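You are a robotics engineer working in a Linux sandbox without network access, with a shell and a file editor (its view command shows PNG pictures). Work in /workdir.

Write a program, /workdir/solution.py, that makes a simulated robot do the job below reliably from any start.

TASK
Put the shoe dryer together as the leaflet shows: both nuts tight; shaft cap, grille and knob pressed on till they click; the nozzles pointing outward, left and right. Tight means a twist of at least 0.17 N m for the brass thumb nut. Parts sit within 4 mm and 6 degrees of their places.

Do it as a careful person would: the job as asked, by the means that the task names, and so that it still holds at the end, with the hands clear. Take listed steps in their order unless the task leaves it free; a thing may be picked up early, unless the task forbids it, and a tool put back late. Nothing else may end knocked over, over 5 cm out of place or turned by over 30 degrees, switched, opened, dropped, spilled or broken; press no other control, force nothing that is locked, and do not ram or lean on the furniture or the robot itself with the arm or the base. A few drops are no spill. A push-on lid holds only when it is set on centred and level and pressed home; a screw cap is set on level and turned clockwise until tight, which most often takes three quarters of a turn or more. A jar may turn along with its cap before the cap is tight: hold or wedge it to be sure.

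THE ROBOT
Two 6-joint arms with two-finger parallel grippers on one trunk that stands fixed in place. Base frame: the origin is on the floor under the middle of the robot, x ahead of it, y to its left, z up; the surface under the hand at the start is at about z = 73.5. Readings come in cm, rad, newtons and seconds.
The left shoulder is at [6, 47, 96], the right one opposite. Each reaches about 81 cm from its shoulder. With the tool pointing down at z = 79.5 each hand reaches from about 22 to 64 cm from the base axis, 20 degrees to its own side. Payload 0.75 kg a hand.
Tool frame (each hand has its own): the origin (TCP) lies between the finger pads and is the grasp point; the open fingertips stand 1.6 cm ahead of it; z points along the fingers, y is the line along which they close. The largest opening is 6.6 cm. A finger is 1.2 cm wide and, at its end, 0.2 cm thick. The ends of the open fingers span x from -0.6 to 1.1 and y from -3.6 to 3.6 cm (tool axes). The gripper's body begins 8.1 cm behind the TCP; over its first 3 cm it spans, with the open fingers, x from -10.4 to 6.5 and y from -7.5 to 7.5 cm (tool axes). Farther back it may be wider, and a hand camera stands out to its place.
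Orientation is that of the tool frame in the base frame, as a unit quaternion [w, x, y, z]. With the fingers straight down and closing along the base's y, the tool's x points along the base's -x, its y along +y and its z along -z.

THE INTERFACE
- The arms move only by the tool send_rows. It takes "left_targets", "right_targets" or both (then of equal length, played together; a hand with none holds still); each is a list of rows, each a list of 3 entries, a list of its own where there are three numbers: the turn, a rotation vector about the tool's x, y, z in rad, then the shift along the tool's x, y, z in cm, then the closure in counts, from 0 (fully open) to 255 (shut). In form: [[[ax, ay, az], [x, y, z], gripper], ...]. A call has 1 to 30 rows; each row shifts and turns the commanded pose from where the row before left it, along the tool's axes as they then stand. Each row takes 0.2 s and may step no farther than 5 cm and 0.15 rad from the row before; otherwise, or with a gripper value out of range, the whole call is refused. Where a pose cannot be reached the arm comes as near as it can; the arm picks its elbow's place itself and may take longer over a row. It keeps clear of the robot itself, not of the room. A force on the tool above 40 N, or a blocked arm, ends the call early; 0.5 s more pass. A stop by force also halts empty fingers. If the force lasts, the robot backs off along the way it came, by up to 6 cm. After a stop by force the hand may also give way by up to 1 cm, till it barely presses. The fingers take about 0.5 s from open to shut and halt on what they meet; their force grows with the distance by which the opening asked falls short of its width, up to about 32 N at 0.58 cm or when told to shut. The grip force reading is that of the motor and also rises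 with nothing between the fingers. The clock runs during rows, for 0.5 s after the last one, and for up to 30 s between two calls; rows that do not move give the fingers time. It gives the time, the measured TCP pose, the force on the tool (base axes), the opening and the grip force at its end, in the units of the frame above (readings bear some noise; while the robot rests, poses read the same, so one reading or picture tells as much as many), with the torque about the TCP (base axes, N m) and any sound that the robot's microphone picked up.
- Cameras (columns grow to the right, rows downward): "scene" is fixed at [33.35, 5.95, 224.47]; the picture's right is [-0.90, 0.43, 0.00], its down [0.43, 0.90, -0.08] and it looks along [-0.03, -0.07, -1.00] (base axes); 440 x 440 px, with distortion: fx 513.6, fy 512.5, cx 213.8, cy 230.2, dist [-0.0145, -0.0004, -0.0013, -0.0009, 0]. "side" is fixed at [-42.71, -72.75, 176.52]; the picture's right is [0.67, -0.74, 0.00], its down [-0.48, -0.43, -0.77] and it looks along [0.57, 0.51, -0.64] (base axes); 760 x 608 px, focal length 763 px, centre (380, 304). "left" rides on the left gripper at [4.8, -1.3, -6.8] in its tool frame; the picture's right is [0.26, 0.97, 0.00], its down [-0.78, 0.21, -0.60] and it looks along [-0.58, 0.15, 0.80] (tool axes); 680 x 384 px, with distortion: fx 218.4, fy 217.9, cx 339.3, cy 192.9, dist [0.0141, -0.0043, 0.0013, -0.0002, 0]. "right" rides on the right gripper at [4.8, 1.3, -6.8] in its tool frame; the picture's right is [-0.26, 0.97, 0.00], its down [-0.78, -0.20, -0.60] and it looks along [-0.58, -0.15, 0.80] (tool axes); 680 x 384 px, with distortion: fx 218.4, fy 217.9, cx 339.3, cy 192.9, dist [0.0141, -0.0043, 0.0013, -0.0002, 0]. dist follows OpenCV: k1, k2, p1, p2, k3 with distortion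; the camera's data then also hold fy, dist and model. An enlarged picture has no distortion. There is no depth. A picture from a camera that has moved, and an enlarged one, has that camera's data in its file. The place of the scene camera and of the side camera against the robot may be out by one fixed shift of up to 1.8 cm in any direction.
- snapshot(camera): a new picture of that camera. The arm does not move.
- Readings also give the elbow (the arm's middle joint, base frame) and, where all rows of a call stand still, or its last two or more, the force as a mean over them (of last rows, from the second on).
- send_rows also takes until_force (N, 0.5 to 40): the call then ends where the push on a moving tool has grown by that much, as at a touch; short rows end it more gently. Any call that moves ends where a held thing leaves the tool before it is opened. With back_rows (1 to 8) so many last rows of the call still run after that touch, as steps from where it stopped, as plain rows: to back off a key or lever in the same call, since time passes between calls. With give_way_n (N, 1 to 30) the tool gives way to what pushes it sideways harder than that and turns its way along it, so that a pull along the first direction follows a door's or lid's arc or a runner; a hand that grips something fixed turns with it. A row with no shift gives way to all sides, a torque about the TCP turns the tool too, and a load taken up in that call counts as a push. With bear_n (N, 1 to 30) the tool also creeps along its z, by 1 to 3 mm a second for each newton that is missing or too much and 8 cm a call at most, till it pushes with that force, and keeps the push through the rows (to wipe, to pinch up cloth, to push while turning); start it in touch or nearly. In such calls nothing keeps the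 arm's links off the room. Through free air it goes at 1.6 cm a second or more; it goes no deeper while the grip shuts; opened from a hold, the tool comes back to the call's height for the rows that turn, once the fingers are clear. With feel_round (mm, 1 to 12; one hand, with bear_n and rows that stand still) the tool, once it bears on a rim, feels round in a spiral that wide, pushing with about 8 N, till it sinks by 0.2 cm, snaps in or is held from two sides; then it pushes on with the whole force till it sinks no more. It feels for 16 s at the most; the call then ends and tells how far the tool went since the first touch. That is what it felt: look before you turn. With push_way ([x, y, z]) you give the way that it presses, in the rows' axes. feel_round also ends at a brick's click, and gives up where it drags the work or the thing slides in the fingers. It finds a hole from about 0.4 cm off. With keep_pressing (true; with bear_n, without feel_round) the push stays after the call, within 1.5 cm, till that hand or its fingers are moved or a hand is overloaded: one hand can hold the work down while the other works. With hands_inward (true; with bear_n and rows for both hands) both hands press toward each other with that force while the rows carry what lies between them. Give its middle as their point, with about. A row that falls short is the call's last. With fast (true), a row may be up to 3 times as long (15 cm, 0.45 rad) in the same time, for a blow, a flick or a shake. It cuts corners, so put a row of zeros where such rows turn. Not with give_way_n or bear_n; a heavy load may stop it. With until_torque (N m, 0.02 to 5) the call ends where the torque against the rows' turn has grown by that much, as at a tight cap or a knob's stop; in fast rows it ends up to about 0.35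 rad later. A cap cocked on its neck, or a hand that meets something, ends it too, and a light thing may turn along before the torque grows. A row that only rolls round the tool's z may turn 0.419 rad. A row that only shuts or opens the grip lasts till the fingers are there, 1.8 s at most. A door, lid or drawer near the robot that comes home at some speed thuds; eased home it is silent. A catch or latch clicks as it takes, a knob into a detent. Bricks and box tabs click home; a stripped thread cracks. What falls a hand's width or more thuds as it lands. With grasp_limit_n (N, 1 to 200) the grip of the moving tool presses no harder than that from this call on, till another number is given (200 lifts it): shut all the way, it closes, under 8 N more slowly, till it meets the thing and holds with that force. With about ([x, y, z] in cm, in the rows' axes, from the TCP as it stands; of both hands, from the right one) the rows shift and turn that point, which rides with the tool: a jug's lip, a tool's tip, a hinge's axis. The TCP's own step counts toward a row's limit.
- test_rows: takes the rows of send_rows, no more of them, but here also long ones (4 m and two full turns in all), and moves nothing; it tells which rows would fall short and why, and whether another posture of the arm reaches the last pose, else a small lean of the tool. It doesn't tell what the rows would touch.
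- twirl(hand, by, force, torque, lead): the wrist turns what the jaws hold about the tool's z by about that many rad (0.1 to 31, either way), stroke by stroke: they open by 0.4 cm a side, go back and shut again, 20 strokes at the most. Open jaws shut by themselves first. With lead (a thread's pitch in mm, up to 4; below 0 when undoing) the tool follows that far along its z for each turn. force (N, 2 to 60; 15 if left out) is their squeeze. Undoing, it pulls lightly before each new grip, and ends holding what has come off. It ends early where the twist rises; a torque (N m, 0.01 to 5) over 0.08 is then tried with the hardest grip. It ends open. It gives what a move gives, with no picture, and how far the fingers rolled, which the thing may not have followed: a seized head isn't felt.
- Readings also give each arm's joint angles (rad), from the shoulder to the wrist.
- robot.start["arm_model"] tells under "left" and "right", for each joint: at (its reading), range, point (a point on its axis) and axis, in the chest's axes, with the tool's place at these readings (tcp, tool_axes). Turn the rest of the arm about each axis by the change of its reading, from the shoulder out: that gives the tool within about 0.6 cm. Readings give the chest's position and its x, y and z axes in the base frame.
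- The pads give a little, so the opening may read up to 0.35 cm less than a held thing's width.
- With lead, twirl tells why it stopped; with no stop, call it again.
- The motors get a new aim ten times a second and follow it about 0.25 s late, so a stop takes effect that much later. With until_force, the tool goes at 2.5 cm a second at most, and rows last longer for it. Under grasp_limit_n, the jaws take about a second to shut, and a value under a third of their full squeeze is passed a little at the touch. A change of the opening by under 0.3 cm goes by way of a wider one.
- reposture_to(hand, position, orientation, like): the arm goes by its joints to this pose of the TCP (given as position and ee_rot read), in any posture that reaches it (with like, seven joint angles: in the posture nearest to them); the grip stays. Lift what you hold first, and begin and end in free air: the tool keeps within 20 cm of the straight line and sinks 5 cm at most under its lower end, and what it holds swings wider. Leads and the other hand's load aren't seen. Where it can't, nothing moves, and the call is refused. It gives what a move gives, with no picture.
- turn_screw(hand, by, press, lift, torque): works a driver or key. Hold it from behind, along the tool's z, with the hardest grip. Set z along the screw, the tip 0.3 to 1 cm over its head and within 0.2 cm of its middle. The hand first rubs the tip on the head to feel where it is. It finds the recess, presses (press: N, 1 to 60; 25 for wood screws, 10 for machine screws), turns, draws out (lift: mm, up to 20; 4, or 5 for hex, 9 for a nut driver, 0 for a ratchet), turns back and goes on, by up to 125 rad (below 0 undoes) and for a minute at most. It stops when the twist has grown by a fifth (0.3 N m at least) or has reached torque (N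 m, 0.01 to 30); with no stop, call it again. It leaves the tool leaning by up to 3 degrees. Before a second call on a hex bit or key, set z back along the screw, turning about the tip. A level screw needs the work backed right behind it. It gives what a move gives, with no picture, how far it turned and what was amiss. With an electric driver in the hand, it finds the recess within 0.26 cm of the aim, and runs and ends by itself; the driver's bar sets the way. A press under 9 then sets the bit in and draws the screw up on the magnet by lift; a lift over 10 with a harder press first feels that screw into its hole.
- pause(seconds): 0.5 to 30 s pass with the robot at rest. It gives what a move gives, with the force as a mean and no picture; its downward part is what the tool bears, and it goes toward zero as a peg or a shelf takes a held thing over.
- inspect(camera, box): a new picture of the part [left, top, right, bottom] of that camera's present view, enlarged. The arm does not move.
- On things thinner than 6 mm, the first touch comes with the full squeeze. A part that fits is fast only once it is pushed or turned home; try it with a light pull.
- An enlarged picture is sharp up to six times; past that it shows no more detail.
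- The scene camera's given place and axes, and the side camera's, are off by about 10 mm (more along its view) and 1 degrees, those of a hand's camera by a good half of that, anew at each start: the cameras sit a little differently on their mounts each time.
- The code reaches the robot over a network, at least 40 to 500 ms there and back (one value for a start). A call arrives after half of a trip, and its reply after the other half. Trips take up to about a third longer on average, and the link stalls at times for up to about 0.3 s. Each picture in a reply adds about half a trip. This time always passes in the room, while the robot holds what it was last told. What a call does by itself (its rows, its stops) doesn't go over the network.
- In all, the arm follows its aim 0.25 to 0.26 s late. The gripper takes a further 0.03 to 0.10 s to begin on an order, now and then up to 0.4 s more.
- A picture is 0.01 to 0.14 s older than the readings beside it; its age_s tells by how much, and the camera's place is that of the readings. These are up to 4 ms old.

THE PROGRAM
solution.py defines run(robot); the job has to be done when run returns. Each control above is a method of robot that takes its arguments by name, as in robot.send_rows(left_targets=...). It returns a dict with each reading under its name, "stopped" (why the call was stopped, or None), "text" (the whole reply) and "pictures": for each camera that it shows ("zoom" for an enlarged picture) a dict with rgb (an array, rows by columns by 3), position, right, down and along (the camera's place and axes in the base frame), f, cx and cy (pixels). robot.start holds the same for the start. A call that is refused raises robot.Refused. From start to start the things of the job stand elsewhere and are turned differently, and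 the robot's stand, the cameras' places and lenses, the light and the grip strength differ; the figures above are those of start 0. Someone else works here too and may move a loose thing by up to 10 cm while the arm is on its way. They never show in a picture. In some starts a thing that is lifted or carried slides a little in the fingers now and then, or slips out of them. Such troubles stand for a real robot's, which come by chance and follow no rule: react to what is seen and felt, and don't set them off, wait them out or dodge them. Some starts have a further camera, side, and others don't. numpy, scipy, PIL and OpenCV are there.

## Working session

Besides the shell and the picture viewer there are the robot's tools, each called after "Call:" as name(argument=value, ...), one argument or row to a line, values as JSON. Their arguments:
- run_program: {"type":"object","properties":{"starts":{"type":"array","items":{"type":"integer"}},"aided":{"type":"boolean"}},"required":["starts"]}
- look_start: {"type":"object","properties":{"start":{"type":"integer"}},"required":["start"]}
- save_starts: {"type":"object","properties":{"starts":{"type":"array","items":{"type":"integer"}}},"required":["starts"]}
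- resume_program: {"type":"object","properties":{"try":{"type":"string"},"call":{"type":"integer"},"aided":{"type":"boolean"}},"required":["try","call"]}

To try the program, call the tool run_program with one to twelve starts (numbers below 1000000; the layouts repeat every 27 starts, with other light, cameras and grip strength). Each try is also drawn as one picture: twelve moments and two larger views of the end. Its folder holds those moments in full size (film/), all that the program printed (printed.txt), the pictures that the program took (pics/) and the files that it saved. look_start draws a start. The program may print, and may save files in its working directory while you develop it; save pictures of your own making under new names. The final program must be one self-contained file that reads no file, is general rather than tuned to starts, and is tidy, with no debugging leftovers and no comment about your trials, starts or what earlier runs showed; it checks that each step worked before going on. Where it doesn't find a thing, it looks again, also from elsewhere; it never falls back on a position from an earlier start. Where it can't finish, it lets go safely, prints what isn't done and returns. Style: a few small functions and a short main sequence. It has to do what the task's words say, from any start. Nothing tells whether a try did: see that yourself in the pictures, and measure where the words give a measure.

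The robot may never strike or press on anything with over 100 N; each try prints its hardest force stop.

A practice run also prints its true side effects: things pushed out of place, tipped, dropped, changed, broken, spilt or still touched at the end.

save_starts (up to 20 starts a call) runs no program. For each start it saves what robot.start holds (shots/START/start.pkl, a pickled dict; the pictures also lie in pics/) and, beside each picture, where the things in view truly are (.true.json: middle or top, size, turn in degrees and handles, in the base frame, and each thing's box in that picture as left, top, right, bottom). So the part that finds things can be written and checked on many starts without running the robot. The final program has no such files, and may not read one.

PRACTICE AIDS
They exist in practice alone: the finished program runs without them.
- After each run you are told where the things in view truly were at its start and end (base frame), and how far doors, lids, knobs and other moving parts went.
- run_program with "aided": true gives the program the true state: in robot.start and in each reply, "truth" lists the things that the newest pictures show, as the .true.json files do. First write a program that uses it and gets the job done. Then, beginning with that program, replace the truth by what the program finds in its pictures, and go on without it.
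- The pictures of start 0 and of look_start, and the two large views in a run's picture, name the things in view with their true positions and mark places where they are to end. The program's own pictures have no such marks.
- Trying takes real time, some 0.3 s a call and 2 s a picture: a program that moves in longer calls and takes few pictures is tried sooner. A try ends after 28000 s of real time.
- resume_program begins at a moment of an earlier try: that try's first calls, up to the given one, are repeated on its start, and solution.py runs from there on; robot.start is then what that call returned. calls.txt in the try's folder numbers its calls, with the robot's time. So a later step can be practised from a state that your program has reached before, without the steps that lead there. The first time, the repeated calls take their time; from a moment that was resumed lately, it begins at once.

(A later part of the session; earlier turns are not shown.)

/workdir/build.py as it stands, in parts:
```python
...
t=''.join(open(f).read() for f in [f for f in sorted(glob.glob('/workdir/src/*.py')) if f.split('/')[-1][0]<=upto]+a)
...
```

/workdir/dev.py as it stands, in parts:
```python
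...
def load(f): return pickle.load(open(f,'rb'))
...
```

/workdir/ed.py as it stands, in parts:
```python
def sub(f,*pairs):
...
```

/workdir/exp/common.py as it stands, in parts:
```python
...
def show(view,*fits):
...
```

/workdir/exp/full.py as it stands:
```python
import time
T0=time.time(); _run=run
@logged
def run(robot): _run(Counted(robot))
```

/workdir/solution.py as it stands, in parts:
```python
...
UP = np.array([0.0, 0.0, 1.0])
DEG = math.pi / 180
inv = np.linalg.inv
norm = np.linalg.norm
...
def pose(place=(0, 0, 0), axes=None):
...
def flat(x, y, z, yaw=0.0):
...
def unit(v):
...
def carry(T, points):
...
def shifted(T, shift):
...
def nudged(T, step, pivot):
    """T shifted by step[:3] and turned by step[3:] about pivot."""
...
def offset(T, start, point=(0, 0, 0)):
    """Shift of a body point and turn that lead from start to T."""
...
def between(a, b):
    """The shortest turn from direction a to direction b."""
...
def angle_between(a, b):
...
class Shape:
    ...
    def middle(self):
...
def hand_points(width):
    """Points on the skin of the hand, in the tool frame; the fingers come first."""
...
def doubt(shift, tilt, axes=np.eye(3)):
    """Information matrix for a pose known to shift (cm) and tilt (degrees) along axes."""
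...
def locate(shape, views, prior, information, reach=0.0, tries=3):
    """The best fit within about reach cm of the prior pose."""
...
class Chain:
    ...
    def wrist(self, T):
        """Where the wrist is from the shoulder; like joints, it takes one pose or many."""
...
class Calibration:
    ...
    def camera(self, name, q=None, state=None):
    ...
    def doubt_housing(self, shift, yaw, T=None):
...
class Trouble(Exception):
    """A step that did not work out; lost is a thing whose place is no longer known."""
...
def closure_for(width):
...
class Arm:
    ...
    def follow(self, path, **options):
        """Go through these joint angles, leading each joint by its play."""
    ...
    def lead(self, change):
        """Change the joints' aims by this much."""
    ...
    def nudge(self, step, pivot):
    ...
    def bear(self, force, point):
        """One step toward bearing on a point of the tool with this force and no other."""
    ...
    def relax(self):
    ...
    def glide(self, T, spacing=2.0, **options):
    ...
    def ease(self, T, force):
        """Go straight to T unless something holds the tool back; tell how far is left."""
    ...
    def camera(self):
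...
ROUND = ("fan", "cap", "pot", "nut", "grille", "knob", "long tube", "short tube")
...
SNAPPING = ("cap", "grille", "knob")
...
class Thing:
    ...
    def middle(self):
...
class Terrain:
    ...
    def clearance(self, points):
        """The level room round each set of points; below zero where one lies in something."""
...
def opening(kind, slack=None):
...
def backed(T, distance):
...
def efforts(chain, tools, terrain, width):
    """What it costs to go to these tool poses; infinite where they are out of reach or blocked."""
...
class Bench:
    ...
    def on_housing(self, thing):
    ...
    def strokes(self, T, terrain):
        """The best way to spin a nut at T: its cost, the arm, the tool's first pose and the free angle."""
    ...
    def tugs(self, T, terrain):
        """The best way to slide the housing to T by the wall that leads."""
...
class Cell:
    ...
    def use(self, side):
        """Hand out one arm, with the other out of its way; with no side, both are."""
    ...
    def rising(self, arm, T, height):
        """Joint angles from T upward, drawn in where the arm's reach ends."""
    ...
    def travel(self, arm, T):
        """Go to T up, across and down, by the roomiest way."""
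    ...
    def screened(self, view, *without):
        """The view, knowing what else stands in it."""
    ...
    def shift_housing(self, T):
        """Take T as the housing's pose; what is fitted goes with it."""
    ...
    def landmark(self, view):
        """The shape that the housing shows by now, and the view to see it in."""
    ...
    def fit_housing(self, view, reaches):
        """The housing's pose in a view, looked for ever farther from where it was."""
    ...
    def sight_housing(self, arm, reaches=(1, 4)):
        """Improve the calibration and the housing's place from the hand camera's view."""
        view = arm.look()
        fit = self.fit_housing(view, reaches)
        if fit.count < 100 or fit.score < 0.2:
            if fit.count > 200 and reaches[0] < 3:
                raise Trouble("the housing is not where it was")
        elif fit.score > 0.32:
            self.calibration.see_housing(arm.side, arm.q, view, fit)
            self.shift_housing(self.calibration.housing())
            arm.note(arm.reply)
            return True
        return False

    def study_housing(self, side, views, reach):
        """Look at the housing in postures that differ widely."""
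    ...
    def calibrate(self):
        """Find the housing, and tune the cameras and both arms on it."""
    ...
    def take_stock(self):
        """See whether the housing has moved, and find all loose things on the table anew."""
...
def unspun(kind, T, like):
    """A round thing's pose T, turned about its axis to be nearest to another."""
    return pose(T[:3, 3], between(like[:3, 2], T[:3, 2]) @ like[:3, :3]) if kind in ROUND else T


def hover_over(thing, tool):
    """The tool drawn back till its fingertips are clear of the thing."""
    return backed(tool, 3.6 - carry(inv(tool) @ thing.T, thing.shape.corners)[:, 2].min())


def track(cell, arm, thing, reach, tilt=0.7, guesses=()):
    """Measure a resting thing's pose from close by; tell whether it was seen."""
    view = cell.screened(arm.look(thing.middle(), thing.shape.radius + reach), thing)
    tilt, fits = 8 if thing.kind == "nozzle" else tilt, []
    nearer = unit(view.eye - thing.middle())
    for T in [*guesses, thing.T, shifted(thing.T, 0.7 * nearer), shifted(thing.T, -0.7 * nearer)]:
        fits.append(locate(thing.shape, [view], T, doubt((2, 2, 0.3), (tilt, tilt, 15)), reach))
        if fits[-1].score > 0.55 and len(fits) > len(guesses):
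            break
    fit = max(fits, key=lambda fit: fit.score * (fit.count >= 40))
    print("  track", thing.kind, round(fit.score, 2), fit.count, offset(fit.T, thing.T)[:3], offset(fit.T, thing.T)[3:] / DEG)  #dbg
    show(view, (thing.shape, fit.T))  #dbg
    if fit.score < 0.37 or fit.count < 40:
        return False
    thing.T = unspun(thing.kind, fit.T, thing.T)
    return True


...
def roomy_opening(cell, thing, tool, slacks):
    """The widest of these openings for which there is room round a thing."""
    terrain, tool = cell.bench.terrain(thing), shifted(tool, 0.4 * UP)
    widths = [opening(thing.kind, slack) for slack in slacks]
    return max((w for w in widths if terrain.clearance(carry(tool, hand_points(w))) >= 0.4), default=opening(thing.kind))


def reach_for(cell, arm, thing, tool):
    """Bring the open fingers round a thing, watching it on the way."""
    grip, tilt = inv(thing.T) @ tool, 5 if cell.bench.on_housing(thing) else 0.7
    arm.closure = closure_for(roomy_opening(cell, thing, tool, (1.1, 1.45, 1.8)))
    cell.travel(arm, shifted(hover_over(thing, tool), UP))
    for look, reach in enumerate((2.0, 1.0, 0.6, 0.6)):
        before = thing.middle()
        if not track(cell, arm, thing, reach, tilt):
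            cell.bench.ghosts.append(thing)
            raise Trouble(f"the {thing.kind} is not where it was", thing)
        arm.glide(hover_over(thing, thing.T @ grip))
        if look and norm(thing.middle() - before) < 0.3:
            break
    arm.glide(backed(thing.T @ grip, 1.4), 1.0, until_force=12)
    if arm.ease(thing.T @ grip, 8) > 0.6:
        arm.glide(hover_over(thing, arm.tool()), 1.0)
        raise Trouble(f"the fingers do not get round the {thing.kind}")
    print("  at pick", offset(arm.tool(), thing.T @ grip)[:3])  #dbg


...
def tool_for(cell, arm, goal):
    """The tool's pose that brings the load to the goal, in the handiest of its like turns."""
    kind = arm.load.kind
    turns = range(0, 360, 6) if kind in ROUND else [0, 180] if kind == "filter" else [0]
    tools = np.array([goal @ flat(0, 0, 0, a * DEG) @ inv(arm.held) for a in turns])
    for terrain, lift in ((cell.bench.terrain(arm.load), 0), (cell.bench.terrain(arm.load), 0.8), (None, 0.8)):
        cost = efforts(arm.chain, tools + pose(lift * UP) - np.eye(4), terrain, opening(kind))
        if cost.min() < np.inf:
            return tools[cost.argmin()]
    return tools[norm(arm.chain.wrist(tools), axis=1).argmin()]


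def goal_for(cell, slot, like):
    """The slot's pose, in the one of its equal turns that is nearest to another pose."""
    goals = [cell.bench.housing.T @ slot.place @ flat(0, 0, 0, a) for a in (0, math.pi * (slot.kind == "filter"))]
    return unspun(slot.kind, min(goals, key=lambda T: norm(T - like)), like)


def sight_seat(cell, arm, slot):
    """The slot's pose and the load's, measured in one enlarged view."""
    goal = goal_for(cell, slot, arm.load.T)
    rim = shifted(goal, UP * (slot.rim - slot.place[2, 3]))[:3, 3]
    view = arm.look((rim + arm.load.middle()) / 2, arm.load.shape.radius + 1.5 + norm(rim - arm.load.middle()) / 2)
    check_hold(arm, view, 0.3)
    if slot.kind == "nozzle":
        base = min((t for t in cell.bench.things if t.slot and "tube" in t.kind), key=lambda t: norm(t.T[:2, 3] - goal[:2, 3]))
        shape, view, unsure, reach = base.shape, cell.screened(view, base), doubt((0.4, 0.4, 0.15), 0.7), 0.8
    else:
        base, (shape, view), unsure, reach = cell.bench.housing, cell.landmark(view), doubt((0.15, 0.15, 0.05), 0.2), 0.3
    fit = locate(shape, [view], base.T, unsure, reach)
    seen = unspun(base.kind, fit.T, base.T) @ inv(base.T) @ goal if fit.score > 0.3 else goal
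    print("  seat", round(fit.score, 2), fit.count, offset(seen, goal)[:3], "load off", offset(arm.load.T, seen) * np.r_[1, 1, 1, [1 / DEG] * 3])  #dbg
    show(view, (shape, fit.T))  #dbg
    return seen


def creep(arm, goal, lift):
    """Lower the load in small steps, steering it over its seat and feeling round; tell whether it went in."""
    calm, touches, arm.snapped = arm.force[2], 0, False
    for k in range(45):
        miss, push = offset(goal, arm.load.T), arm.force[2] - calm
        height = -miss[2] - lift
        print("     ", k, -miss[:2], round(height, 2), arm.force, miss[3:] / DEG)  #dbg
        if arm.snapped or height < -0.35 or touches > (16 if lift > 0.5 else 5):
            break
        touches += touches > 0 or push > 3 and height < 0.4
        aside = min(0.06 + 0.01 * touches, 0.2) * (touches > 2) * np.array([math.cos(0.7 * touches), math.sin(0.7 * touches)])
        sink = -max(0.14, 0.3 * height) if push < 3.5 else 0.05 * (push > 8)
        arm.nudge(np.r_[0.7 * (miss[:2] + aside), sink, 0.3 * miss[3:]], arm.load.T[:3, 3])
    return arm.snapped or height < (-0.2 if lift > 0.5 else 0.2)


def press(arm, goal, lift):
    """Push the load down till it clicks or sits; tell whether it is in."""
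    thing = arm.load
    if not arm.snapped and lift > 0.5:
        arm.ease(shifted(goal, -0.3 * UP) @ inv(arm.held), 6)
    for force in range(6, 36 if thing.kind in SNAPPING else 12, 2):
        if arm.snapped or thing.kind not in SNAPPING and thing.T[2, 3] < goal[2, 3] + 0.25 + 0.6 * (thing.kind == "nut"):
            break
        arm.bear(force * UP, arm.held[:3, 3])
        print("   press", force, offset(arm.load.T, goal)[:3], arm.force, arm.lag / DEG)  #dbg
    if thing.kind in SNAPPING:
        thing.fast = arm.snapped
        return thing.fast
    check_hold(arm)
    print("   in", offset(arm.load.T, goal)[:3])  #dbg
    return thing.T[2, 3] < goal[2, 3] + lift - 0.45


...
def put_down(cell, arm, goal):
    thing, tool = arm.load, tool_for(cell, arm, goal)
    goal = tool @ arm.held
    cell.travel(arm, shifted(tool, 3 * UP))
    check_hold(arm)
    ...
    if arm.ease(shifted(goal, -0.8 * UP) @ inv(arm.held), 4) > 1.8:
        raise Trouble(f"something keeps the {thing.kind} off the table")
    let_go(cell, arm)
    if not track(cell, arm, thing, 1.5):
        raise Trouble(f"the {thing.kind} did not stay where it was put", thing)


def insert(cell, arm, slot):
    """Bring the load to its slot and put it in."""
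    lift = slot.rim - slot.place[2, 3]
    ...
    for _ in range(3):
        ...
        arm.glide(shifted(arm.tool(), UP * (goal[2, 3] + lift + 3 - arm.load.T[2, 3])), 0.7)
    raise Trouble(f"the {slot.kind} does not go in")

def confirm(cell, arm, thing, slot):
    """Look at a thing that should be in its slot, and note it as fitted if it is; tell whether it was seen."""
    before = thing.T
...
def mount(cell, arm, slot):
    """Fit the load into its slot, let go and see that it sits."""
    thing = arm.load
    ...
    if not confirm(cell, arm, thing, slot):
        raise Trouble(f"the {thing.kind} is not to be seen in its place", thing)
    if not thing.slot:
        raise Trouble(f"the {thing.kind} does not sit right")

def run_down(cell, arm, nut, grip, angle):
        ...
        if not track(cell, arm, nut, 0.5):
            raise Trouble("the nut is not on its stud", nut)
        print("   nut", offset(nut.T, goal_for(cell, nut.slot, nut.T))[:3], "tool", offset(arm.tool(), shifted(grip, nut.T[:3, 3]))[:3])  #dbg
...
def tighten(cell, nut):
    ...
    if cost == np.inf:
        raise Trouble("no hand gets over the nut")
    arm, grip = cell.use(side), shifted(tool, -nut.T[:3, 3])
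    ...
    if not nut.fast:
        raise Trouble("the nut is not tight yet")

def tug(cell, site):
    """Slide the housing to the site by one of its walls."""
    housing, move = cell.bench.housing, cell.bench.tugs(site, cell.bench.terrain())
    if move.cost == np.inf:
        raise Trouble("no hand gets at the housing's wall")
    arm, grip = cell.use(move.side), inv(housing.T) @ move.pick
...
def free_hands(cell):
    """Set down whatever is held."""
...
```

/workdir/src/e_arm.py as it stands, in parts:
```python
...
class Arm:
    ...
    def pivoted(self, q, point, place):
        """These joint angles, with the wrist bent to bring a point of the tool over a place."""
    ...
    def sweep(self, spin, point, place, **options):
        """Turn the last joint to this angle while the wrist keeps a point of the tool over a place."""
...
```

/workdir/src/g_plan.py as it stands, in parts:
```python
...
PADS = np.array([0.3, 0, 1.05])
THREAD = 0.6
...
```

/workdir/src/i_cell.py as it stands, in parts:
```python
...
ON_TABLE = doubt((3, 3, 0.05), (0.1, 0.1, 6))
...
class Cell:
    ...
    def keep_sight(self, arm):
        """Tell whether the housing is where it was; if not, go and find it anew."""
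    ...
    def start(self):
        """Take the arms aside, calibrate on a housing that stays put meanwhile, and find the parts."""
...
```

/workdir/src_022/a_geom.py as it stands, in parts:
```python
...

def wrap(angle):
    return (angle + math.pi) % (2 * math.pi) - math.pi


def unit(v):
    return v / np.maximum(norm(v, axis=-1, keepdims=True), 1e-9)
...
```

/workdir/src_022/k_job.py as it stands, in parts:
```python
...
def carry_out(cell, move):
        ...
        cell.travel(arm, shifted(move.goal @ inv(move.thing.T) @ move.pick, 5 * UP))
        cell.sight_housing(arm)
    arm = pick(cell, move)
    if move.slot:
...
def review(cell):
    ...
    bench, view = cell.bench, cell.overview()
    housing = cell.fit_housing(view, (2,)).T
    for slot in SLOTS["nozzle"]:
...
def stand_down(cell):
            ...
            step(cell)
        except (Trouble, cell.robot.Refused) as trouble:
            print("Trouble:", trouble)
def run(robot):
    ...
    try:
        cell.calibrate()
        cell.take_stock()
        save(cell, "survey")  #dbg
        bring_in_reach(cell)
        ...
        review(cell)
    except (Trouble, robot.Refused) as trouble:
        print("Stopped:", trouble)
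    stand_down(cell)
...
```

```bash
cd /workdir && cat > src/j_hands.py <<'E'


# ---------------------------------------------------------------- picking up and putting on

TIGHT_TWIST = 0.24
THREAD_ANGLE = 39.0


def unspun(kind, T, like):
    """A round thing's pose T, turned about its axis to be nearest to another."""
    return pose(T[:3, 3], between(like[:3, 2], T[:3, 2]) @ like[:3, :3]) if kind in ROUND else T


def hover_over(thing, tool):
    """The tool drawn back till its fingertips are clear of the thing."""
    return backed(tool, 3.6 - carry(inv(tool) @ thing.T, thing.shape.corners)[:, 2].min())


def track(cell, arm, thing, reach, tilt=0.7, guesses=()):
    """Measure a resting thing's pose from close by; tell whether it was seen."""
    view = cell.screened(arm.look(thing.middle(), thing.shape.radius + reach), thing)
    tilt, fits = 8 if thing.kind == "nozzle" else tilt, []
    nearer = unit(view.eye - thing.middle())
    for T in [*guesses, thing.T, shifted(thing.T, 0.7 * nearer), shifted(thing.T, -0.7 * nearer)]:
        fits.append(locate(thing.shape, [view], T, doubt((2, 2, 0.3), (tilt, tilt, 15)), reach))
        if fits[-1].score > 0.55 and len(fits) > len(guesses):
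            break
    fit = max(fits, key=lambda fit: fit.score * (fit.count >= 40))
    print("  track", thing.kind, round(fit.score, 2), fit.count, offset(fit.T, thing.T)[:3], offset(fit.T, thing.T)[3:] / DEG)  #dbg
    show(view, (thing.shape, fit.T))  #dbg
    if fit.score < 0.37 or fit.count < 40:
        return False
    thing.T = unspun(thing.kind, fit.T, thing.T)
    return True


def check_hold(arm, view=None, reach=0.6):
    """Measure how the load sits in the fingers; tell by what angle it has turned in them."""
    thing, before, axes = arm.load, arm.load.T, arm.tool()[:3, :3]
    view = view or arm.look(thing.middle(), thing.shape.radius + 0.6)
    fit = locate(thing.shape, [view], before, doubt((0.4, 0.15, 0.3), (2, 3, 3), axes), reach)
    if fit.score < max(0.45, 0.85 * arm.match):
        turned = [nudged(before, np.r_[0, 0, 0, a * DEG * axes[:, 1]], carry(arm.tool(), UP))
                  for a in (0, -6, 6, -12, 12, -20, 20, -30, 30)]
        slid = [locate(thing.shape, [view], T, doubt((1, 0.15, 1), (2, 5, 5), axes), 1.5, 1) for T in turned]
        fit = max([fit] + slid, key=lambda f: f.score * min(1, f.count / (fit.count + 1)) + 0.08 * (f is fit))
    print("  hold", round(fit.score, 2), fit.count, arm.width, offset(inv(arm.tool()) @ fit.T, arm.held) * np.r_[1, 1, 1, [1 / DEG] * 3])  #dbg
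    show(view, (thing.shape, fit.T))  #dbg
    if fit.score > 0.3:
        thing.T = unspun(thing.kind, fit.T, before)
        arm.held, arm.match = inv(arm.tool()) @ thing.T, fit.score
    return norm(offset(thing.T, before)[3:])


def roomy_opening(cell, thing, tool, slacks):
    """The widest of these openings for which there is room round a thing."""
    terrain, tool = cell.bench.terrain(thing), shifted(tool, 0.4 * UP)
    widths = [opening(thing.kind, slack) for slack in slacks]
    return max((w for w in widths if terrain.clearance(carry(tool, hand_points(w))) >= 0.4), default=opening(thing.kind))


def reach_for(cell, arm, thing, tool):
    """Bring the open fingers round a thing, watching it on the way."""
    grip, tilt = inv(thing.T) @ tool, 5 if cell.bench.on_housing(thing) and not thing.slot else 0.7
    arm.closure = closure_for(roomy_opening(cell, thing, tool, (1.1, 1.45, 1.8)))
    cell.travel(arm, shifted(hover_over(thing, tool), UP))
    for look, reach in enumerate((2.0, 1.0, 0.6, 0.6)):
        before = thing.middle()
        if not track(cell, arm, thing, reach, tilt):
            cell.bench.ghosts.append(thing)
            raise Trouble(f"the {thing.kind} is not where it was", thing)
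        arm.glide(hover_over(thing, thing.T @ grip))
        if look and norm(thing.middle() - before) < 0.3:
            break
    arm.glide(backed(thing.T @ grip, 1.4), 1.0, until_force=12)
    if arm.ease(thing.T @ grip, 8) > 0.6:
        arm.glide(hover_over(thing, arm.tool()), 1.0)
        raise Trouble(f"the fingers do not get round the {thing.kind}")
    print("  at pick", offset(arm.tool(), thing.T @ grip)[:3])  #dbg


def pick(cell, move):
    arm, thing = cell.use(move.side), move.thing
    reach_for(cell, arm, thing, move.pick)
    arm.load, arm.held, arm.match = thing, inv(arm.tool()) @ thing.T, 0.7
    arm.grip(0)
    arm.follow(cell.rising(arm, arm.tool(), 4))
    arm.snapped = False
    check_hold(arm)
    return arm


def tool_for(cell, arm, goal):
    """The tool's pose that brings the load to the goal, in the handiest of its like turns."""
    kind = arm.load.kind
    turns = range(0, 360, 6) if kind in ROUND else [0, 180] if kind == "filter" else [0]
    tools = np.array([goal @ flat(0, 0, 0, a * DEG) @ inv(arm.held) for a in turns])
    for terrain, lift in ((cell.bench.terrain(arm.load), 0), (cell.bench.terrain(arm.load), 0.8), (None, 0.8)):
        cost = efforts(arm.chain, tools + pose(lift * UP) - np.eye(4), terrain, opening(kind))
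        if cost.min() < np.inf:
            return tools[cost.argmin()]
    return tools[norm(arm.chain.wrist(tools), axis=1).argmin()]


def goal_for(cell, slot, like):
    """The slot's pose, in the one of its equal turns that is nearest to another pose."""
    goals = [cell.bench.housing.T @ slot.place @ flat(0, 0, 0, a) for a in (0, math.pi * (slot.kind == "filter"))]
    return unspun(slot.kind, min(goals, key=lambda T: norm(T - like)), like)


def sight_seat(cell, arm, slot):
    """The slot's pose and the load's, measured in one enlarged view."""
    goal = goal_for(cell, slot, arm.load.T)
    rim = shifted(goal, UP * (slot.rim - slot.place[2, 3]))[:3, 3]
    view = arm.look((rim + arm.load.middle()) / 2, arm.load.shape.radius + 1.5 + norm(rim - arm.load.middle()) / 2)
    check_hold(arm, view, 0.3)
    if slot.kind == "nozzle":
        base = min((t for t in cell.bench.things if t.slot and "tube" in t.kind), key=lambda t: norm(t.T[:2, 3] - goal[:2, 3]))
        shape, view, unsure, reach = base.shape, cell.screened(view, base), doubt((0.4, 0.4, 0.15), 0.7), 0.8
    else:
        base, (shape, view), unsure, reach = cell.bench.housing, cell.landmark(view), doubt((0.15, 0.15, 0.05), 0.2), 0.3
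    fit = locate(shape, [view], base.T, unsure, reach)
    seen = unspun(base.kind, fit.T, base.T) @ inv(base.T) @ goal if fit.score > 0.3 else goal
    print("  seat", round(fit.score, 2), fit.count, offset(seen, goal)[:3], "load off", offset(arm.load.T, seen) * np.r_[1, 1, 1, [1 / DEG] * 3])  #dbg
    show(view, (shape, fit.T))  #dbg
    if fit.count > 150 and fit.score < 0.2 and slot.kind not in ("nozzle", "lid"):
        raise Trouble(f"the seat of the {slot.kind} is not where it was")
    return seen


class Hunch:
    """Where to try next for a seat, beside the place at which it was seen along a line of sight."""

    def __init__(self, sight):
        steps = np.linspace(-0.6, 0.6, 31)
        self.spots, self.aim = np.stack(np.meshgrid(steps, steps), -1).reshape(-1, 2), np.zeros(2)
        spread = 0.09 ** 2 * np.eye(2) + 0.25 ** 2 * np.outer(sight[:2], sight[:2])
        self.odds = (1 + (self.spots @ inv(spread) * self.spots).sum(1) / 4) ** -3

    def rule_out(self, spot):
        far = norm(self.spots - spot, axis=1)
        self.odds *= 1 - 0.6 * np.exp(-(far / 0.16) ** 2)
        self.aim = self.spots[np.argmax(self.odds * np.exp(-far / 0.5))]


def creep(arm, goal, lift, calm, hunch):
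    """Lower the load in small steps, steering it over its seat and feeling round; tell whether it went in."""
    kind, touches, inside = arm.load.kind, 0, -0.4
    for step in range(45):
        miss, push = offset(goal, arm.load.T), arm.force[2] - calm
        height = -miss[2] - lift
        print("     ", step, -miss[:2], round(height, 2), arm.force, miss[3:] / DEG, hunch.aim)  #dbg
        if arm.snapped or height < inside:
            return True
        if touches > (3 if kind in ("filter", "nozzle", "grille") else 14) or touches and norm(arm.force[:2]) > 15:
            break
        if push > 5 and height < 0.6:
            inside, touches = inside if touches else height - 0.22, touches + 1
            hunch.rule_out(-miss[:2])
        aside, tilt = miss[:2] + hunch.aim, miss[3:] - np.clip(miss[3:], -0.6 * DEG, 0.6 * DEG)
        over = touches or height < -0.1 or norm(aside) < 0.08 + 0.004 * step + 0.5 * max(height - 0.2, 0)
        sink = np.interp(push, (2, 5, 8, 11), (-max(0.14, 0.3 * height), -0.04, 0, 0.1)) if over else 0
        arm.nudge(np.r_[0.7 * aside, sink, 0.4 * tilt], arm.load.T[:3, 3])
    return kind in SNAPPING and height < (0.2 if kind == "grille" else -0.2)


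def lower(arm, level, calm):
    """Take the load straight down till it clicks or bears on something at about this level."""
    goal = np.r_[arm.load.T[:2, 3], level]
    for _ in range(20):
        miss = goal - arm.load.T[:3, 3]
        print("   lower", -miss, arm.force)  #dbg
        if arm.snapped or arm.force[2] - calm > 5 or miss[2] > 0.8:
            break
        aside = 0.7 * (miss[:2] - np.clip(miss[:2], -0.12, 0.12))
        arm.nudge(np.r_[aside, np.clip(0.4 * miss[2], -0.6, -0.15), 0, 0, 0], arm.load.T[:3, 3])


def press(arm, level, lift, calm):
    """Push the load down till it clicks or sits; tell whether it is in."""
    thing = arm.load
    if thing.kind == "filter" and check_hold(arm) > 3 * DEG:
        return False
    lower(arm, level, calm)
    for force in range(6, 36 if thing.kind in SNAPPING else 14, 2):
        if arm.snapped or thing.kind not in SNAPPING and thing.T[2, 3] < level + 0.25:
            break
        arm.bear(force * UP, arm.held[:3, 3])
        print("   press", force, round(thing.T[2, 3] - level, 2), arm.force, arm.lag / DEG)  #dbg
    if thing.kind in SNAPPING:
        return arm.snapped
    check_hold(arm)
    print("   in", round(thing.T[2, 3] - level, 2), thing.T[:3, 2])  #dbg
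    return thing.T[2, 3] < level + max(0.45 * lift, 0.45) and angle_between(thing.T[:3, 2], UP) < 5 * DEG


def let_go(cell, arm):
    """Open as wide as there is room, and draw back. The least pull would undo a click, so that push stays on."""
    thing, arm.load = arm.load, None
    if not arm.snapped:
        arm.relax()
    arm.grip(roomy_opening(cell, thing, arm.tool(), (1.1, 1.5, 2.0, 2.6)))
    arm.glide(hover_over(thing, arm.tool()), 1.0)
    thing.fast = arm.snapped and thing.kind in SNAPPING


def put_down(cell, arm, goal):
    thing, tool = arm.load, tool_for(cell, arm, goal)
    goal, arm.snapped = tool @ arm.held, False
    cell.travel(arm, shifted(tool, 3 * UP))
    check_hold(arm)
    calm = arm.force[2]
    arm.glide(shifted(goal, UP) @ inv(arm.held), 1.0, until_force=10)
    lower(arm, goal[2, 3], calm)
    if thing.T[2, 3] > goal[2, 3] + 1:
        raise Trouble(f"something keeps the {thing.kind} off the table")
    let_go(cell, arm)
    if not track(cell, arm, thing, 1.5):
        raise Trouble(f"the {thing.kind} did not stay where it was put", thing)


def insert(cell, arm, slot):
    """Bring the load to its slot and put it in."""
    lift, hunch = slot.rim - slot.place[2, 3], None
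    for attempt in range(3 if slot.kind == "lid" else 7):
        above = shifted(tool_for(cell, arm, cell.bench.housing.T @ slot.place), UP * (lift + 3))
        if not attempt or norm((above - arm.tool())[:3, 3]) > 1.5:
            cell.travel(arm, above)
        if slot.kind != "lid" and not cell.keep_sight(arm):
            continue
        arm.glide(shifted(sight_seat(cell, arm, slot), UP * (lift + 0.8)) @ inv(arm.held), 0.7)
        goal, calm = sight_seat(cell, arm, slot), arm.force[2]
        hunch = hunch or Hunch(unit((goal - arm.camera())[:3, 3]))
        cell.calibration.doubt_housing(0.1, 0.2 * DEG)
        if creep(arm, goal, lift, calm, hunch) and press(arm, goal[2, 3], lift, calm):
            return
        arm.glide(shifted(arm.tool(), UP * (goal[2, 3] + lift + 3 - arm.load.T[2, 3])), 0.7)
    raise Trouble(f"the {slot.kind} does not go in")


def confirm(cell, arm, thing, slot):
    """Look at a thing that should be in its slot, and note it as fitted if it is; tell whether it was seen."""
    if slot.kind != "lid":
        cell.sight_housing(arm, 3)
    if not thing.fast and not track(cell, arm, thing, 1.0, 4, [goal_for(cell, slot, thing.T)]):
        return False
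    goal = goal_for(cell, slot, thing.T)
    miss = offset(thing.T, goal, thing.shape.middle)
    print("  FINAL", thing.kind, thing.fast, miss * np.r_[1, 1, 1, [1 / DEG] * 3])  #dbg
    sits = norm(miss[:2]) < 0.8 and miss[2] < 0.5 and abs(miss[3:]).max() < 4.5 * DEG
    if thing.fast or sits and slot.kind not in SNAPPING:
        thing.slot, thing.T = slot, goal
    return True


def mount(cell, arm, slot):
    """Fit the load into its slot, let go and see that it sits."""
    thing = arm.load
    insert(cell, arm, slot)
    let_go(cell, arm)
    if not confirm(cell, arm, thing, slot):
        raise Trouble(f"the {thing.kind} is not to be seen in its place", thing)
    if not thing.slot:
        raise Trouble(f"the {thing.kind} does not sit right")


def nut_pose(cell, nut):
    """Where a nut should be on its stud after the turns that it has had."""
    return shifted(goal_for(cell, nut.slot, nut.T), -UP * THREAD * min(1, nut.turned / THREAD_ANGLE))


def wrench(arm, place, idle):
    """Twist on in small steps with the hardest grip; tell whether the nut stands a tight twist."""
    arm.grip(0)
    aim = arm.q
    for _ in range(14):
        print("    wrench", round(arm.q[5], 3), "twist", round(arm.twist, 2), "idle", round(idle, 2), arm.force, arm.width)  #dbg
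        if arm.twist > TIGHT_TWIST + max(idle, 0.04):
            return True
        last, aim = aim, arm.pivoted(aim + np.eye(6)[5] * (0.1 if arm.twist < 0.15 else 0.05), PADS, place)
        arm.lead(aim - last)
    return False


def stroke(arm, nut, angle):
    """Grip the nut, turn it by up to this angle and open; tell whether it proved tight."""
    place, first = nut.T[:3, 3], arm.q[5]
    arm.sweep(first + 0.1, PADS, place)
    idle = arm.twist
    arm.grip(2.0)
    if nut.turned < 7:
        arm.nudge(np.array([0, 0, -0.12, 0, 0, 0]), place)
    stopped = arm.sweep(first + angle, PADS, place, until_torque=0.12)
    nut.turned += arm.q[5] - first - 0.1
    print("   stroke", round(nut.turned, 1), "twist", round(arm.twist, 2), "idle", round(idle, 2), arm.force, arm.width, str(stopped)[:70])  #dbg
    tight = "torque" in (stopped or "") and wrench(arm, place, idle)
    arm.grip(3.8)
    return tight


def tighten(cell, nut):
    """Run a nut down in strokes till it proves tight twice in a row."""
    top, nut.T, proofs = goal_for(cell, nut.slot, nut.T), nut_pose(cell, nut), 0
    cost, side, tool, angle = cell.bench.strokes(top, cell.bench.terrain(nut))
    if cost == np.inf:
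        raise Trouble("no hand gets over the nut")
    print("TIGHTEN", side, round(cost, 1), angle, tool[:3, 2])  #dbg
    arm = cell.use(side)
    reach_for(cell, arm, nut, tool)
    first = arm.q[5]
    for _ in range(math.ceil(46 / angle) + 8):
        proofs = proofs + 1 if stroke(arm, nut, angle) else 0
        arm.sweep(first, PADS, nut.T[:3, 3])
        if proofs == 2:
            break
        track(cell, arm, nut, 0.5)
        centred = shifted(tool, (nut.T - top)[:3, 3] * (1, 1, 0))
        print("   nut", offset(nut.T, nut_pose(cell, nut))[:3], "tool", offset(arm.tool(), centred, PADS) * np.r_[1, 1, 1, [1 / DEG] * 3])  #dbg
        if norm(offset(arm.tool(), centred, PADS) * (1, 1, 1, 7, 7, 7)) > 0.4:
            arm.ease(centred, 8)
    arm.glide(hover_over(nut, arm.tool()), 1.0)
    cell.calibration.doubt_housing(0.3, 1 * DEG)
    cell.sight_housing(arm, 3)
    seat = shifted(goal_for(cell, nut.slot, nut.T), -THREAD * UP)
    if not track(cell, arm, nut, 1.0, 0.7, [seat]):
        raise Trouble("the nut is not on its stud", nut)
    print("  TIGHT", proofs, round(nut.turned, 1), offset(nut.T, seat)[:3])  #dbg
    nut.fast = proofs == 2 and (nut.T[2, 3] < seat[2, 3] + 0.4 or nut.turned > 0.85 * THREAD_ANGLE)
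    nut.T = seat
    if not nut.fast:
        raise Trouble("the nut is not tight yet")


def tug(cell, site):
    """Slide the housing to the site by one of its walls."""
    housing = cell.bench.housing
    site = pose(site[:3, 3], housing.T[:3, :3])
    move = cell.bench.tugs(site, cell.bench.terrain())
    if move.cost == np.inf:
        raise Trouble("no hand gets at the housing's wall")
    arm, grip = cell.use(move.side), inv(housing.T) @ move.pick
    arm.closure = closure_for(2.2)
    cell.travel(arm, backed(move.pick, 5))
    if not cell.keep_sight(arm):
        raise Trouble("the housing is not where it was")
    arm.glide(backed(housing.T @ grip, 3))
    if arm.ease(housing.T @ grip, 8) < 0.7:
        arm.grip(0)
        grip = inv(housing.T) @ arm.tool()
        arm.glide(site @ grip, 1.0)
        print("  tugged", offset(arm.tool(), site @ grip) * np.r_[1, 1, 1, [1 / DEG] * 3], arm.force, arm.reply["stopped"])  #dbg
        arm.relax()
        cell.calibration.doubt_housing(1.5, 6 * DEG, arm.tool() @ inv(grip))
        cell.shift_housing(cell.calibration.housing())
        arm.grip(2.2)
    arm.glide(backed(arm.tool(), 5))
    cell.study_housing(move.side)
E
python - <<'E'
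from ed import sub
sub('src/k_job.py','        cell.sight_housing(arm)\n    arm = pick','        cell.keep_sight(arm)\n    arm = pick',
'cell.fit_housing(view, (2,)).T','cell.fit_housing(view, 0, ON_TABLE).T',
'        cell.calibrate()\n        cell.take_stock()\n','        cell.start()\n',
'except (Trouble, cell.robot.Refused) as','except (Trouble, ValueError, cell.robot.Refused) as',
'except (Trouble, robot.Refused) as trouble:\n','except (Trouble, ValueError, robot.Refused) as trouble:\n        import traceback; traceback.print_exc(file=sys.stdout)  #dbg\n')
E
cat > lint.py <<'E'
"""undefined / unused names and attributes in solution.py"""
import ast,builtins,symtable,re,collections
src=open('/workdir/solution.py').read(); tree=ast.parse(src); top=symtable.symtable(src,'s','exec')
G={s.get_name() for s in top.get_symbols() if s.is_assigned() or s.is_imported() or s.is_namespace()}
def walk(t):
    for s in t.get_symbols():
        if s.is_global() and s.is_referenced() and s.get_name() not in G and not hasattr(builtins,s.get_name()): print('undefined',s.get_name(),t.get_name())
        if t.get_type()=='function' and s.is_local() and not s.is_referenced() and s.get_name() not in('_','self','.0') and not any(s.get_name() in [x.get_name() for x in c.get_symbols()] for c in t.get_children()): print('unused local',s.get_name(),t.get_name())
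    for c in t.get_children(): walk(c)
walk(top)
words=collections.Counter(re.findall(r'\w+',src))
defs={n.name for n in ast.walk(tree) if isinstance(n,(ast.FunctionDef,ast.ClassDef))}
attrs={n.attr for n in ast.walk(tree) if isinstance(n,ast.Attribute) and isinstance(n.ctx,ast.Store)}
for n in sorted(G|defs|attrs):
    if words[n]<2 and not n.startswith('__'): print('unused',n)
for n in ast.walk(tree):
    if isinstance(n,ast.Attribute) and isinstance(n.value,ast.Name) and n.value.id in('arm','cell','bench','thing','nut','view','self','hunch') and n.attr not in defs|attrs|G and n.attr not in('CELL','LOW','SIZE','MARGINS','SLOTS'): print('attr?',n.value.id,n.attr,n.lineno)
E
python build.py --final && python lint.py; python build.py exp/common.py exp/full.py && python lint.py; cat t33.py | head -50; cat dev.py; cat t18.py t20.py
```

```text
2298 lines
unused local z circle
unused local shade circle
unused local shade path
unused local x rectangle
unused local y rectangle
unused local z rectangle
unused local angles rectangle
unused local shade cone
unused local z at_height
unused local width finger_edges
unused local width finger_hulls
unused local margin finger_hulls
unused local k finger_hulls
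unused local width hand_points
unused local y0 hand_points
unused local y1 hand_points
unused local mean __init__
unused local information locate
unused local q levers
unused local point levers
unused local point sweep
unused local place sweep
unused local tool hulls
unused local reach find_fingers
unused local colour __init__
unused local slips search
unused local paint choose
unused local T hulls
unused local shape grips_of
unused local leans grips_of
unused local turns grips_of
unused local downs rests_of
unused local kind all
unused local kind loose
unused local without terrain
unused local kind options
unused local T options
unused local terrain options
unused local extra options
unused local leans seatings
unused local side strokes
unused local axis strokes
unused local cost strokes
unused local kind goals
unused local base goals
unused local picks toil
unused local place tugs
unused local T swept
unused local clear best_site
unused local box best_site
unused local T shut_in
unused local terrain shut_in
unused local h mosaic
unused local target gazes
unused local eye rest_pose
unused local table rest_pose
unused local cost travel
unused local q genexpr
unused local P genexpr
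unused local without screened
unused local terrain peer
unused local goal tool_for
unused local cell goal_for
unused wrap
2393 lines
unused local z circle
unused local shade circle
unused local shade path
unused local x rectangle
unused local y rectangle
unused local z rectangle
unused local angles rectangle
unused local shade cone
unused local z at_height
unused local width finger_edges
unused local width finger_hulls
unused local margin finger_hulls
unused local k finger_hulls
unused local width hand_points
unused local y0 hand_points
unused local y1 hand_points
unused local mean __init__
unused local information locate
unused local q levers
unused local point levers
unused local point sweep
unused local place sweep
unused local tool hulls
unused local reach find_fingers
unused local colour __init__
unused local slips search
unused local paint choose
unused local T hulls
unused local shape grips_of
unused local leans grips_of
unused local turns grips_of
unused local downs rests_of
unused local kind all
unused local kind loose
unused local without terrain
unused local kind options
unused local T options
unused local terrain options
unused local extra options
unused local leans seatings
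unused local side strokes
unused local axis strokes
unused local cost strokes
unused local kind goals
unused local base goals
unused local picks toil
unused local place tugs
unused local T swept
unused local clear best_site
unused local box best_site
unused local T shut_in
unused local terrain shut_in
unused local h mosaic
unused local target gazes
unused local eye rest_pose
unused local table rest_pose
unused local q genexpr
unused local P genexpr
unused local without screened
unused local terrain peer
unused local goal tool_for
unused local cell goal_for
unused local slots save
unused START
unused brief
unused restore
unused wrap
from dev import *
import gzip,io,contextlib
def replay(d,gate=True,quiet=False):
    st=pickle.load(gzip.open(d+'/st_survey.pkl')); start=st['start']; ov=load(d+'/over0.pkl')
    fs=sorted(glob.glob(d+'/pics/*zoom.png')); P=[(int(os.path.basename(f)[:3]),pic(f)) for f in fs[:30]]
    cal=Calibration(start); out=[]
    hand=[(n,p) for n,p in P if p['position'][2]<130]
    H=[T for k,T,t in truths(ov['truth']) if k=='housing'][0]; H[2,3]=TABLE+FEET
    return st,start,cal,hand,H,[(n,p) for n,p in P if p['position'][2]>130]
if __name__=='__main__':
  for s in sys.argv[1:]:
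    st,start,cal,hand,H,scene=replay(f'runs/022_start{s}')
    x,C=st['cal']; print(s,'housing est',x[-3:-1],x[-1]/DEG,'truth',H[:2,3],yaw_of(H)/DEG)
    for side in SIDES:
        k=cal.SLOTS[side]; print('  ',side,'mount',x[k:k+3],x[k+3:k+6]/DEG,'joints',x[k+6:k+12]/DEG,'sag',x[k+12:k+15]/DEG)
    print('   scene',x[30:33],x[33:36]/DEG)
    for (n,p),side in zip(hand[4:8],['right','right','left','left']):
        q=cal.chains[side].joints(campose(p)@inv(cal.mounts[side]))
        V=View(p,cal.camera(side,q,x),[h.moved(cal.chains[side].tool(q+cal.errors(side,q,x))) for h in finger_hulls(6.6,.1)])
        f=locate(SHAPES['housing'],[V],cal.housing(x),doubt(1,2),2)
        true_cam=H@inv(f.T)@V.camera; tool=true_cam@inv(cal.mount(side,x)); e=offset(tool,cal.chains[side].tool(q))
        print('     ',n,side,q,round(f.score,2),'tool err',e[:3],e[3:]/DEG,'joint err',(cal.chains[side].joints(tool)-q)/DEG)
import sys,pickle,glob,time,os
sys.path.insert(0,'/workdir')
from mont import mont
PAR={}
def P(n,v): return PAR.setdefault(n,v)
for f in sorted(glob.glob('/workdir/src/[a-y]_*.py')): exec(compile(open(f).read(),f,'exec'))
np.set_printoptions(precision=2,suppress=True,linewidth=200)
def quat(q): return Rotation.from_quat([q[1],q[2],q[3],q[0]]).as_matrix()
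def campose(p):
    u,_,v=np.linalg.svd(np.c_[p['right'],p['down'],p['along']]); return pose(p['position'],u@v)
def load(f): return pickle.load(open(f,'rb'))
def overlay(view,shape,T,col=(0,255,0),im=None,gamma=0.7):
    if im is None: im=(255*(view.rgb[:,:,::-1]/255.)**gamma).astype('u1').copy()
    rows=view.visible(shape,T,3000)
    if len(rows):
        _,at,n=view.project(rows,T); d,s=view.nearest_edges(at,n,rows[:,6],3)
        for a,dd,ss in zip(at,d,s): cv2.circle(im,tuple(np.round(a*4).astype(int)),3,col if abs(dd)<1.5 and ss>.25 else (0,0,255),-1,cv2.LINE_AA,2)
    return im
def merge(tiles,k=3):
    f=tiles[0]['f']; n=440*k
    cx=max(t['cx'] for t in tiles); cy=max(t['cy'] for t in tiles); rgb=np.zeros((n,n,3),'u1')
    for t in tiles:
        s=f/t['f']; M=np.array([[s,0,cx-s*t['cx']],[0,s,cy-s*t['cy']]])
        cv2.warpAffine(t['rgb'],M,(n,n),rgb,cv2.INTER_LINEAR,cv2.BORDER_TRANSPARENT)
    return dict(tiles[0],rgb=rgb,f=f,cx=cx,cy=cy)
import json
def pic(f):
    p=json.load(open(f[:-4]+'.json')); p={k:(np.array(v) if isinstance(v,list) else v) for k,v in p.items()}; p['rgb']=cv2.imread(f)[:,:,::-1]; return p
def survey(s): return load(glob.glob(f'/workdir/runs/*_start{s}/survey.pkl')[0])
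NAMES={'dryer housing':'housing','dryer lid':'lid','yellow fan wheel':'fan','red shaft cap':'cap','blue filter':'filter','green charcoal pot':'pot','long air tube':'long tube','short air tube':'short tube','orange nozzle':'nozzle'}
def truths(tr):
    out={}
    for t in tr:
        if t['name'] not in NAMES: continue
        k=NAMES[t['name']]; T=flat(*t['centre'][:2],t['foot_top_z'][0],t.get('yaw',0)*DEG)
        if k=='nozzle' and t.get('tilt',0)<5: T=T@pose((-1.4,0,0))
        out[(k,)+tuple(np.round(t['centre'],0))]=(k,T,t)
    return list(out.values())
def scene_view(s):
    d=survey(s); m=merge(d['tiles']); V=View(m,campose(m)); tr=truths(d['truth'])
    H=[T for k,T,t in tr if k=='housing'][0]
    f=locate(SHAPES['housing'],[V],H,doubt([5,5,.01],[.01,.01,3]),6)
    return d,m,View(m,H@inv(f.T)@V.camera),tr
def rectify(V,T,x,y,k=20,grid=True):
    xs,ys=np.meshgrid(np.arange(-x,x,1/k),np.arange(y,-y,-1/k))
    at=V.pixels(carry(T,np.stack([xs,ys,0*xs],-1))).astype('f4')
    im=cv2.remap(V.rgb,at[...,0],at[...,1],cv2.INTER_CUBIC)[:,:,::-1].copy()
    if grid:
        for a in range(-x,x+1):
            for b in range(-y,y+1): cv2.circle(im,(int((a+x)*k),int((y-b)*k)),2 if a%5==0 and b%5==0 else 0,(0,255,0),-1)
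    return im
def bench_of(s):
    th,g,tb,am,cp=load(f'/workdir/v/things{s}.pkl'); st={'arm_model':am,'chest position':cp}
    B=Bench({a:Chain(st,a) for a in SIDES}); B.things=[Thing(*t) for t in th]; B.ground,B.table=g,tb; return B
def draw_bench(B,marks=()):
    top=B.terrain().levels[0]; im=cv2.applyColorMap((np.sqrt((top-TABLE).clip(0,30)/30)*255).astype('u1'),cv2.COLORMAP_JET); im[~B.table]//=2
    for T in marks: cv2.polylines(im,[Terrain.cells(carry(T,[(13.5,7.5,0),(-13.5,7.5,0),(-13.5,-7.5,0),(13.5,-7.5,0)]))[:,::-1].astype('i4')],True,(255,255,255))
    return im[::-1,::-1][40:440,100:850].copy()
_TH={}
def raw(d,n):
    """the picture behind overlay n of run dir d"""
    small=lambda im: cv2.resize(cv2.cvtColor(im,cv2.COLOR_BGR2GRAY),(32,18),interpolation=cv2.INTER_AREA).astype('f4')
    if d not in _TH: _TH[d]=[(f,small((255*(cv2.imread(f)/255.)**.7).astype('u1'))) for f in sorted(glob.glob(d+'/pics/*zoom.png'))]
    o=small(cv2.imread(f'{d}/o/{n:03d}.jpg')); return min(_TH[d],key=lambda t:abs(t[1]-o).mean())[0]
from dev import *
import io,contextlib
for s in map(int,sys.argv[1:]):
    d=survey(s); m=merge(d['tiles']); tr=truths(d['truth']); cal=Calibration(d['start'])
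    V=Survey(m,campose(m),PLATFORM.hulls); buf=io.StringIO()
    with contextlib.redirect_stdout(buf):
        fix=[T for k,T,t in tr if k=='housing'][0]@inv(V.take('housing',1)[0])
        V=Survey(m,fix@campose(m),PLATFORM.hulls); H=[T for k,T,t in tr if k=='housing'][0]; H[2,3]=TABLE+FEET
        cal.mounts['scene']=campose(m); cal.state[-3:]=*H[:2,3],yaw_of(H); cal.cover[-3:,-3:]=np.diag([.01,.01,1e-5])
        V=View(m,campose(m)); T=inv(fix)@H; cal.see_housing('scene',None,V,refine(SHAPES['housing'],[V],T,T,doubt(1,1)))
        V=Survey(m,cal.camera('scene'),PLATFORM.hulls); V.edge=V.table_edge(); B=Bench(cal.chains)
        for kind in KINDS:
            B.things+=[Thing(kind,T) for T in V.take(kind,KINDS[kind].count)]
            if kind=='lid': V.claim_backdrop()
    B.furnish(); V.claim([h for t in B.all('stand') for h in t.hulls()])
    ground,table=V.clutter(B.grid)
    pickle.dump(([(t.kind,t.T) for t in B.things],ground,table,d['start']['arm_model'],d['start']['chest position']),open(f'v/things{s}.pkl','wb'))
    bad=[]
    for k,T,t in tr:
        c=np.array(t['centre']); ds=[norm((x.middle()-c)[:2]) for x in B.all(k)]
        if not ds or min(ds)>(1.2 if k!='nozzle' else 1.6 if t.get('tilt',0)<5 else 3.5): bad.append((k,c[:2].tolist(),np.round(min(ds,default=99),1)))
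        elif k=='nozzle' and abs(math.acos(B.all(k)[np.argmin(ds)].T[2,2])/DEG-t.get('tilt',0))>15: bad.append((k,c[:2].tolist(),'tilt'))
    if bad: print('BAD',bad,'\n',buf.getvalue())
    print(s,len(B.things),[l.split()[-5] if 0 else ' '.join(l.split()[1:3]) for l in buf.getvalue().splitlines() if l.split()[1] in('nut','knob','rack')],[k for k in KINDS if len(B.all(k))<KINDS[k].count],flush=True)
from dev import *
ALL=[s for v in SLOTS.values() for s in v]
def lean(T): return math.acos(-T[2,2])/DEG
def dump(B,s,slot):
    pickle.dump(([(t.kind,t.T.copy(),[i for i,x in enumerate(ALL) if x is t.slot]) for t in B.things],[i for i,x in enumerate(ALL) if x is slot][0]),open(f'v/fail{s}_{slot.kind[:3]}.pkl','wb'))
def undump(s,k):
    B=bench_of(s); th,i=load(f'v/fail{s}_{k}.pkl'); B.things=[]
    for k,T,j in th: B.things.append(Thing(k,T)); B.things[-1].slot=ALL[j[0]] if j else None
    return B,ALL[i]
def sim(s):
    B=bench_of(s); t0=time.process_time(); H=B.housing.T
    if os.environ.get('CACHE') and os.path.exists(f'v/site{s}.pkl'):
        site,h=load(f'v/site{s}.pkl'); site=H if np.allclose(site,H) else site
    else: site=B.best_site(); h=0; pickle.dump((site,h),open(f'v/site{s}.pkl','wb'))
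    txt=f'{s}: H({H[0,3]:.0f},{H[1,3]:.0f})->({site[0,3]:.0f},{site[1,3]:.0f}) h={h:.0f} [{time.process_time()-t0:.0f}s]'; n=0; dumped=set()
    if site is not H:
        B.reserved=B.swept(site)
        for k in range(10):
            way=[t for t in B.loose() if B.in_path(site,carry(t.T,t.shape.corners))]
            if not way: break
            m=cheapest(B.aside(t,[]) for t in way)
            if m.thing is None or m.cost==np.inf: txt+=' CANNOT CLEAR '+str([t.kind for t in way]); break
            m.thing.T=m.goal; txt+=f' ~{m.thing.kind}'; n+=1
        m=B.tugs(site,B.terrain()); txt+=f' tug {m.side[0]}{m.cost:.0f} |'; B.housing.T=site; B.reserved=[]
    for name,slots in SLOTS.items():
        for slot in B.in_order(slots):
            if not B.loose(slot.kind): txt+=' none:'+slot.kind; continue
            for k in range(4):
                m=B.next_move(slot)
                if (m.cost==np.inf or m.slot is not slot) and slot.kind not in dumped: dump(B,s,slot); dumped|={slot.kind} if m.cost==np.inf or k else set()
                if m.cost==np.inf: txt+=f' FAIL:{slot.kind}'; break
                m.thing.T=m.goal
                if m.slot is slot: m.thing.slot=slot; txt+=f' {m.side[0]}{lean(m.pick):.0f}'+(f'(c{m.cost:.0f})' if m.cost>12 else ''); break
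                txt+=f' {"^" if m.slot else "~"}{m.thing.kind}'; n+=1
            else: txt+=' LOOP:'+slot.kind
            if not B.fitted(slot): t=B.loose(slot.kind)[0]; t.slot=slot; t.T=B.housing.T@slot.place
            if slot.kind=='nut':
                t=B.fitted(slot); c=B.strokes(shifted(t.T,.5*UP),B.terrain(t)); txt+=f'[{c[0]:.0f},{c[3]:.1f}]'
    print(txt,f'extra={n} {time.process_time()-t0:.0f}s',flush=True)
if __name__=='__main__':
    for s in sys.argv[1:]: sim(int(s))
```

```bash
cd /workdir && python - <<'E'
from ed import sub
sub('src/a_geom.py','''def wrap(angle):
    return (angle + math.pi) % (2 * math.pi) - math.pi


''','')
s=open('lint.py').read(); s='\n'.join(l for l in s.split('\n') if 'unused local' not in l); open('lint.py','w').write(s)
sub('t20.py','B.strokes(shifted(t.T,.5*UP),','B.strokes(t.T,')
E
cat > exp/on.py <<'E'
_fill=fill
def fill(cell,slot):
    try: _fill(cell,slot)
    except Exception:
        import traceback; traceback.print_exc(file=sys.stdout); print('Trouble: GAVE UP',slot.kind)
        if slot.kind=='lid': raise
        try: free_hands(cell); cell.take_stock()
        except Exception: traceback.print_exc(file=sys.stdout); raise
E
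python build.py exp/common.py exp/on.py exp/full.py && python lint.py
```

```text
2397 lines
unused START
unused brief
unused restore
```

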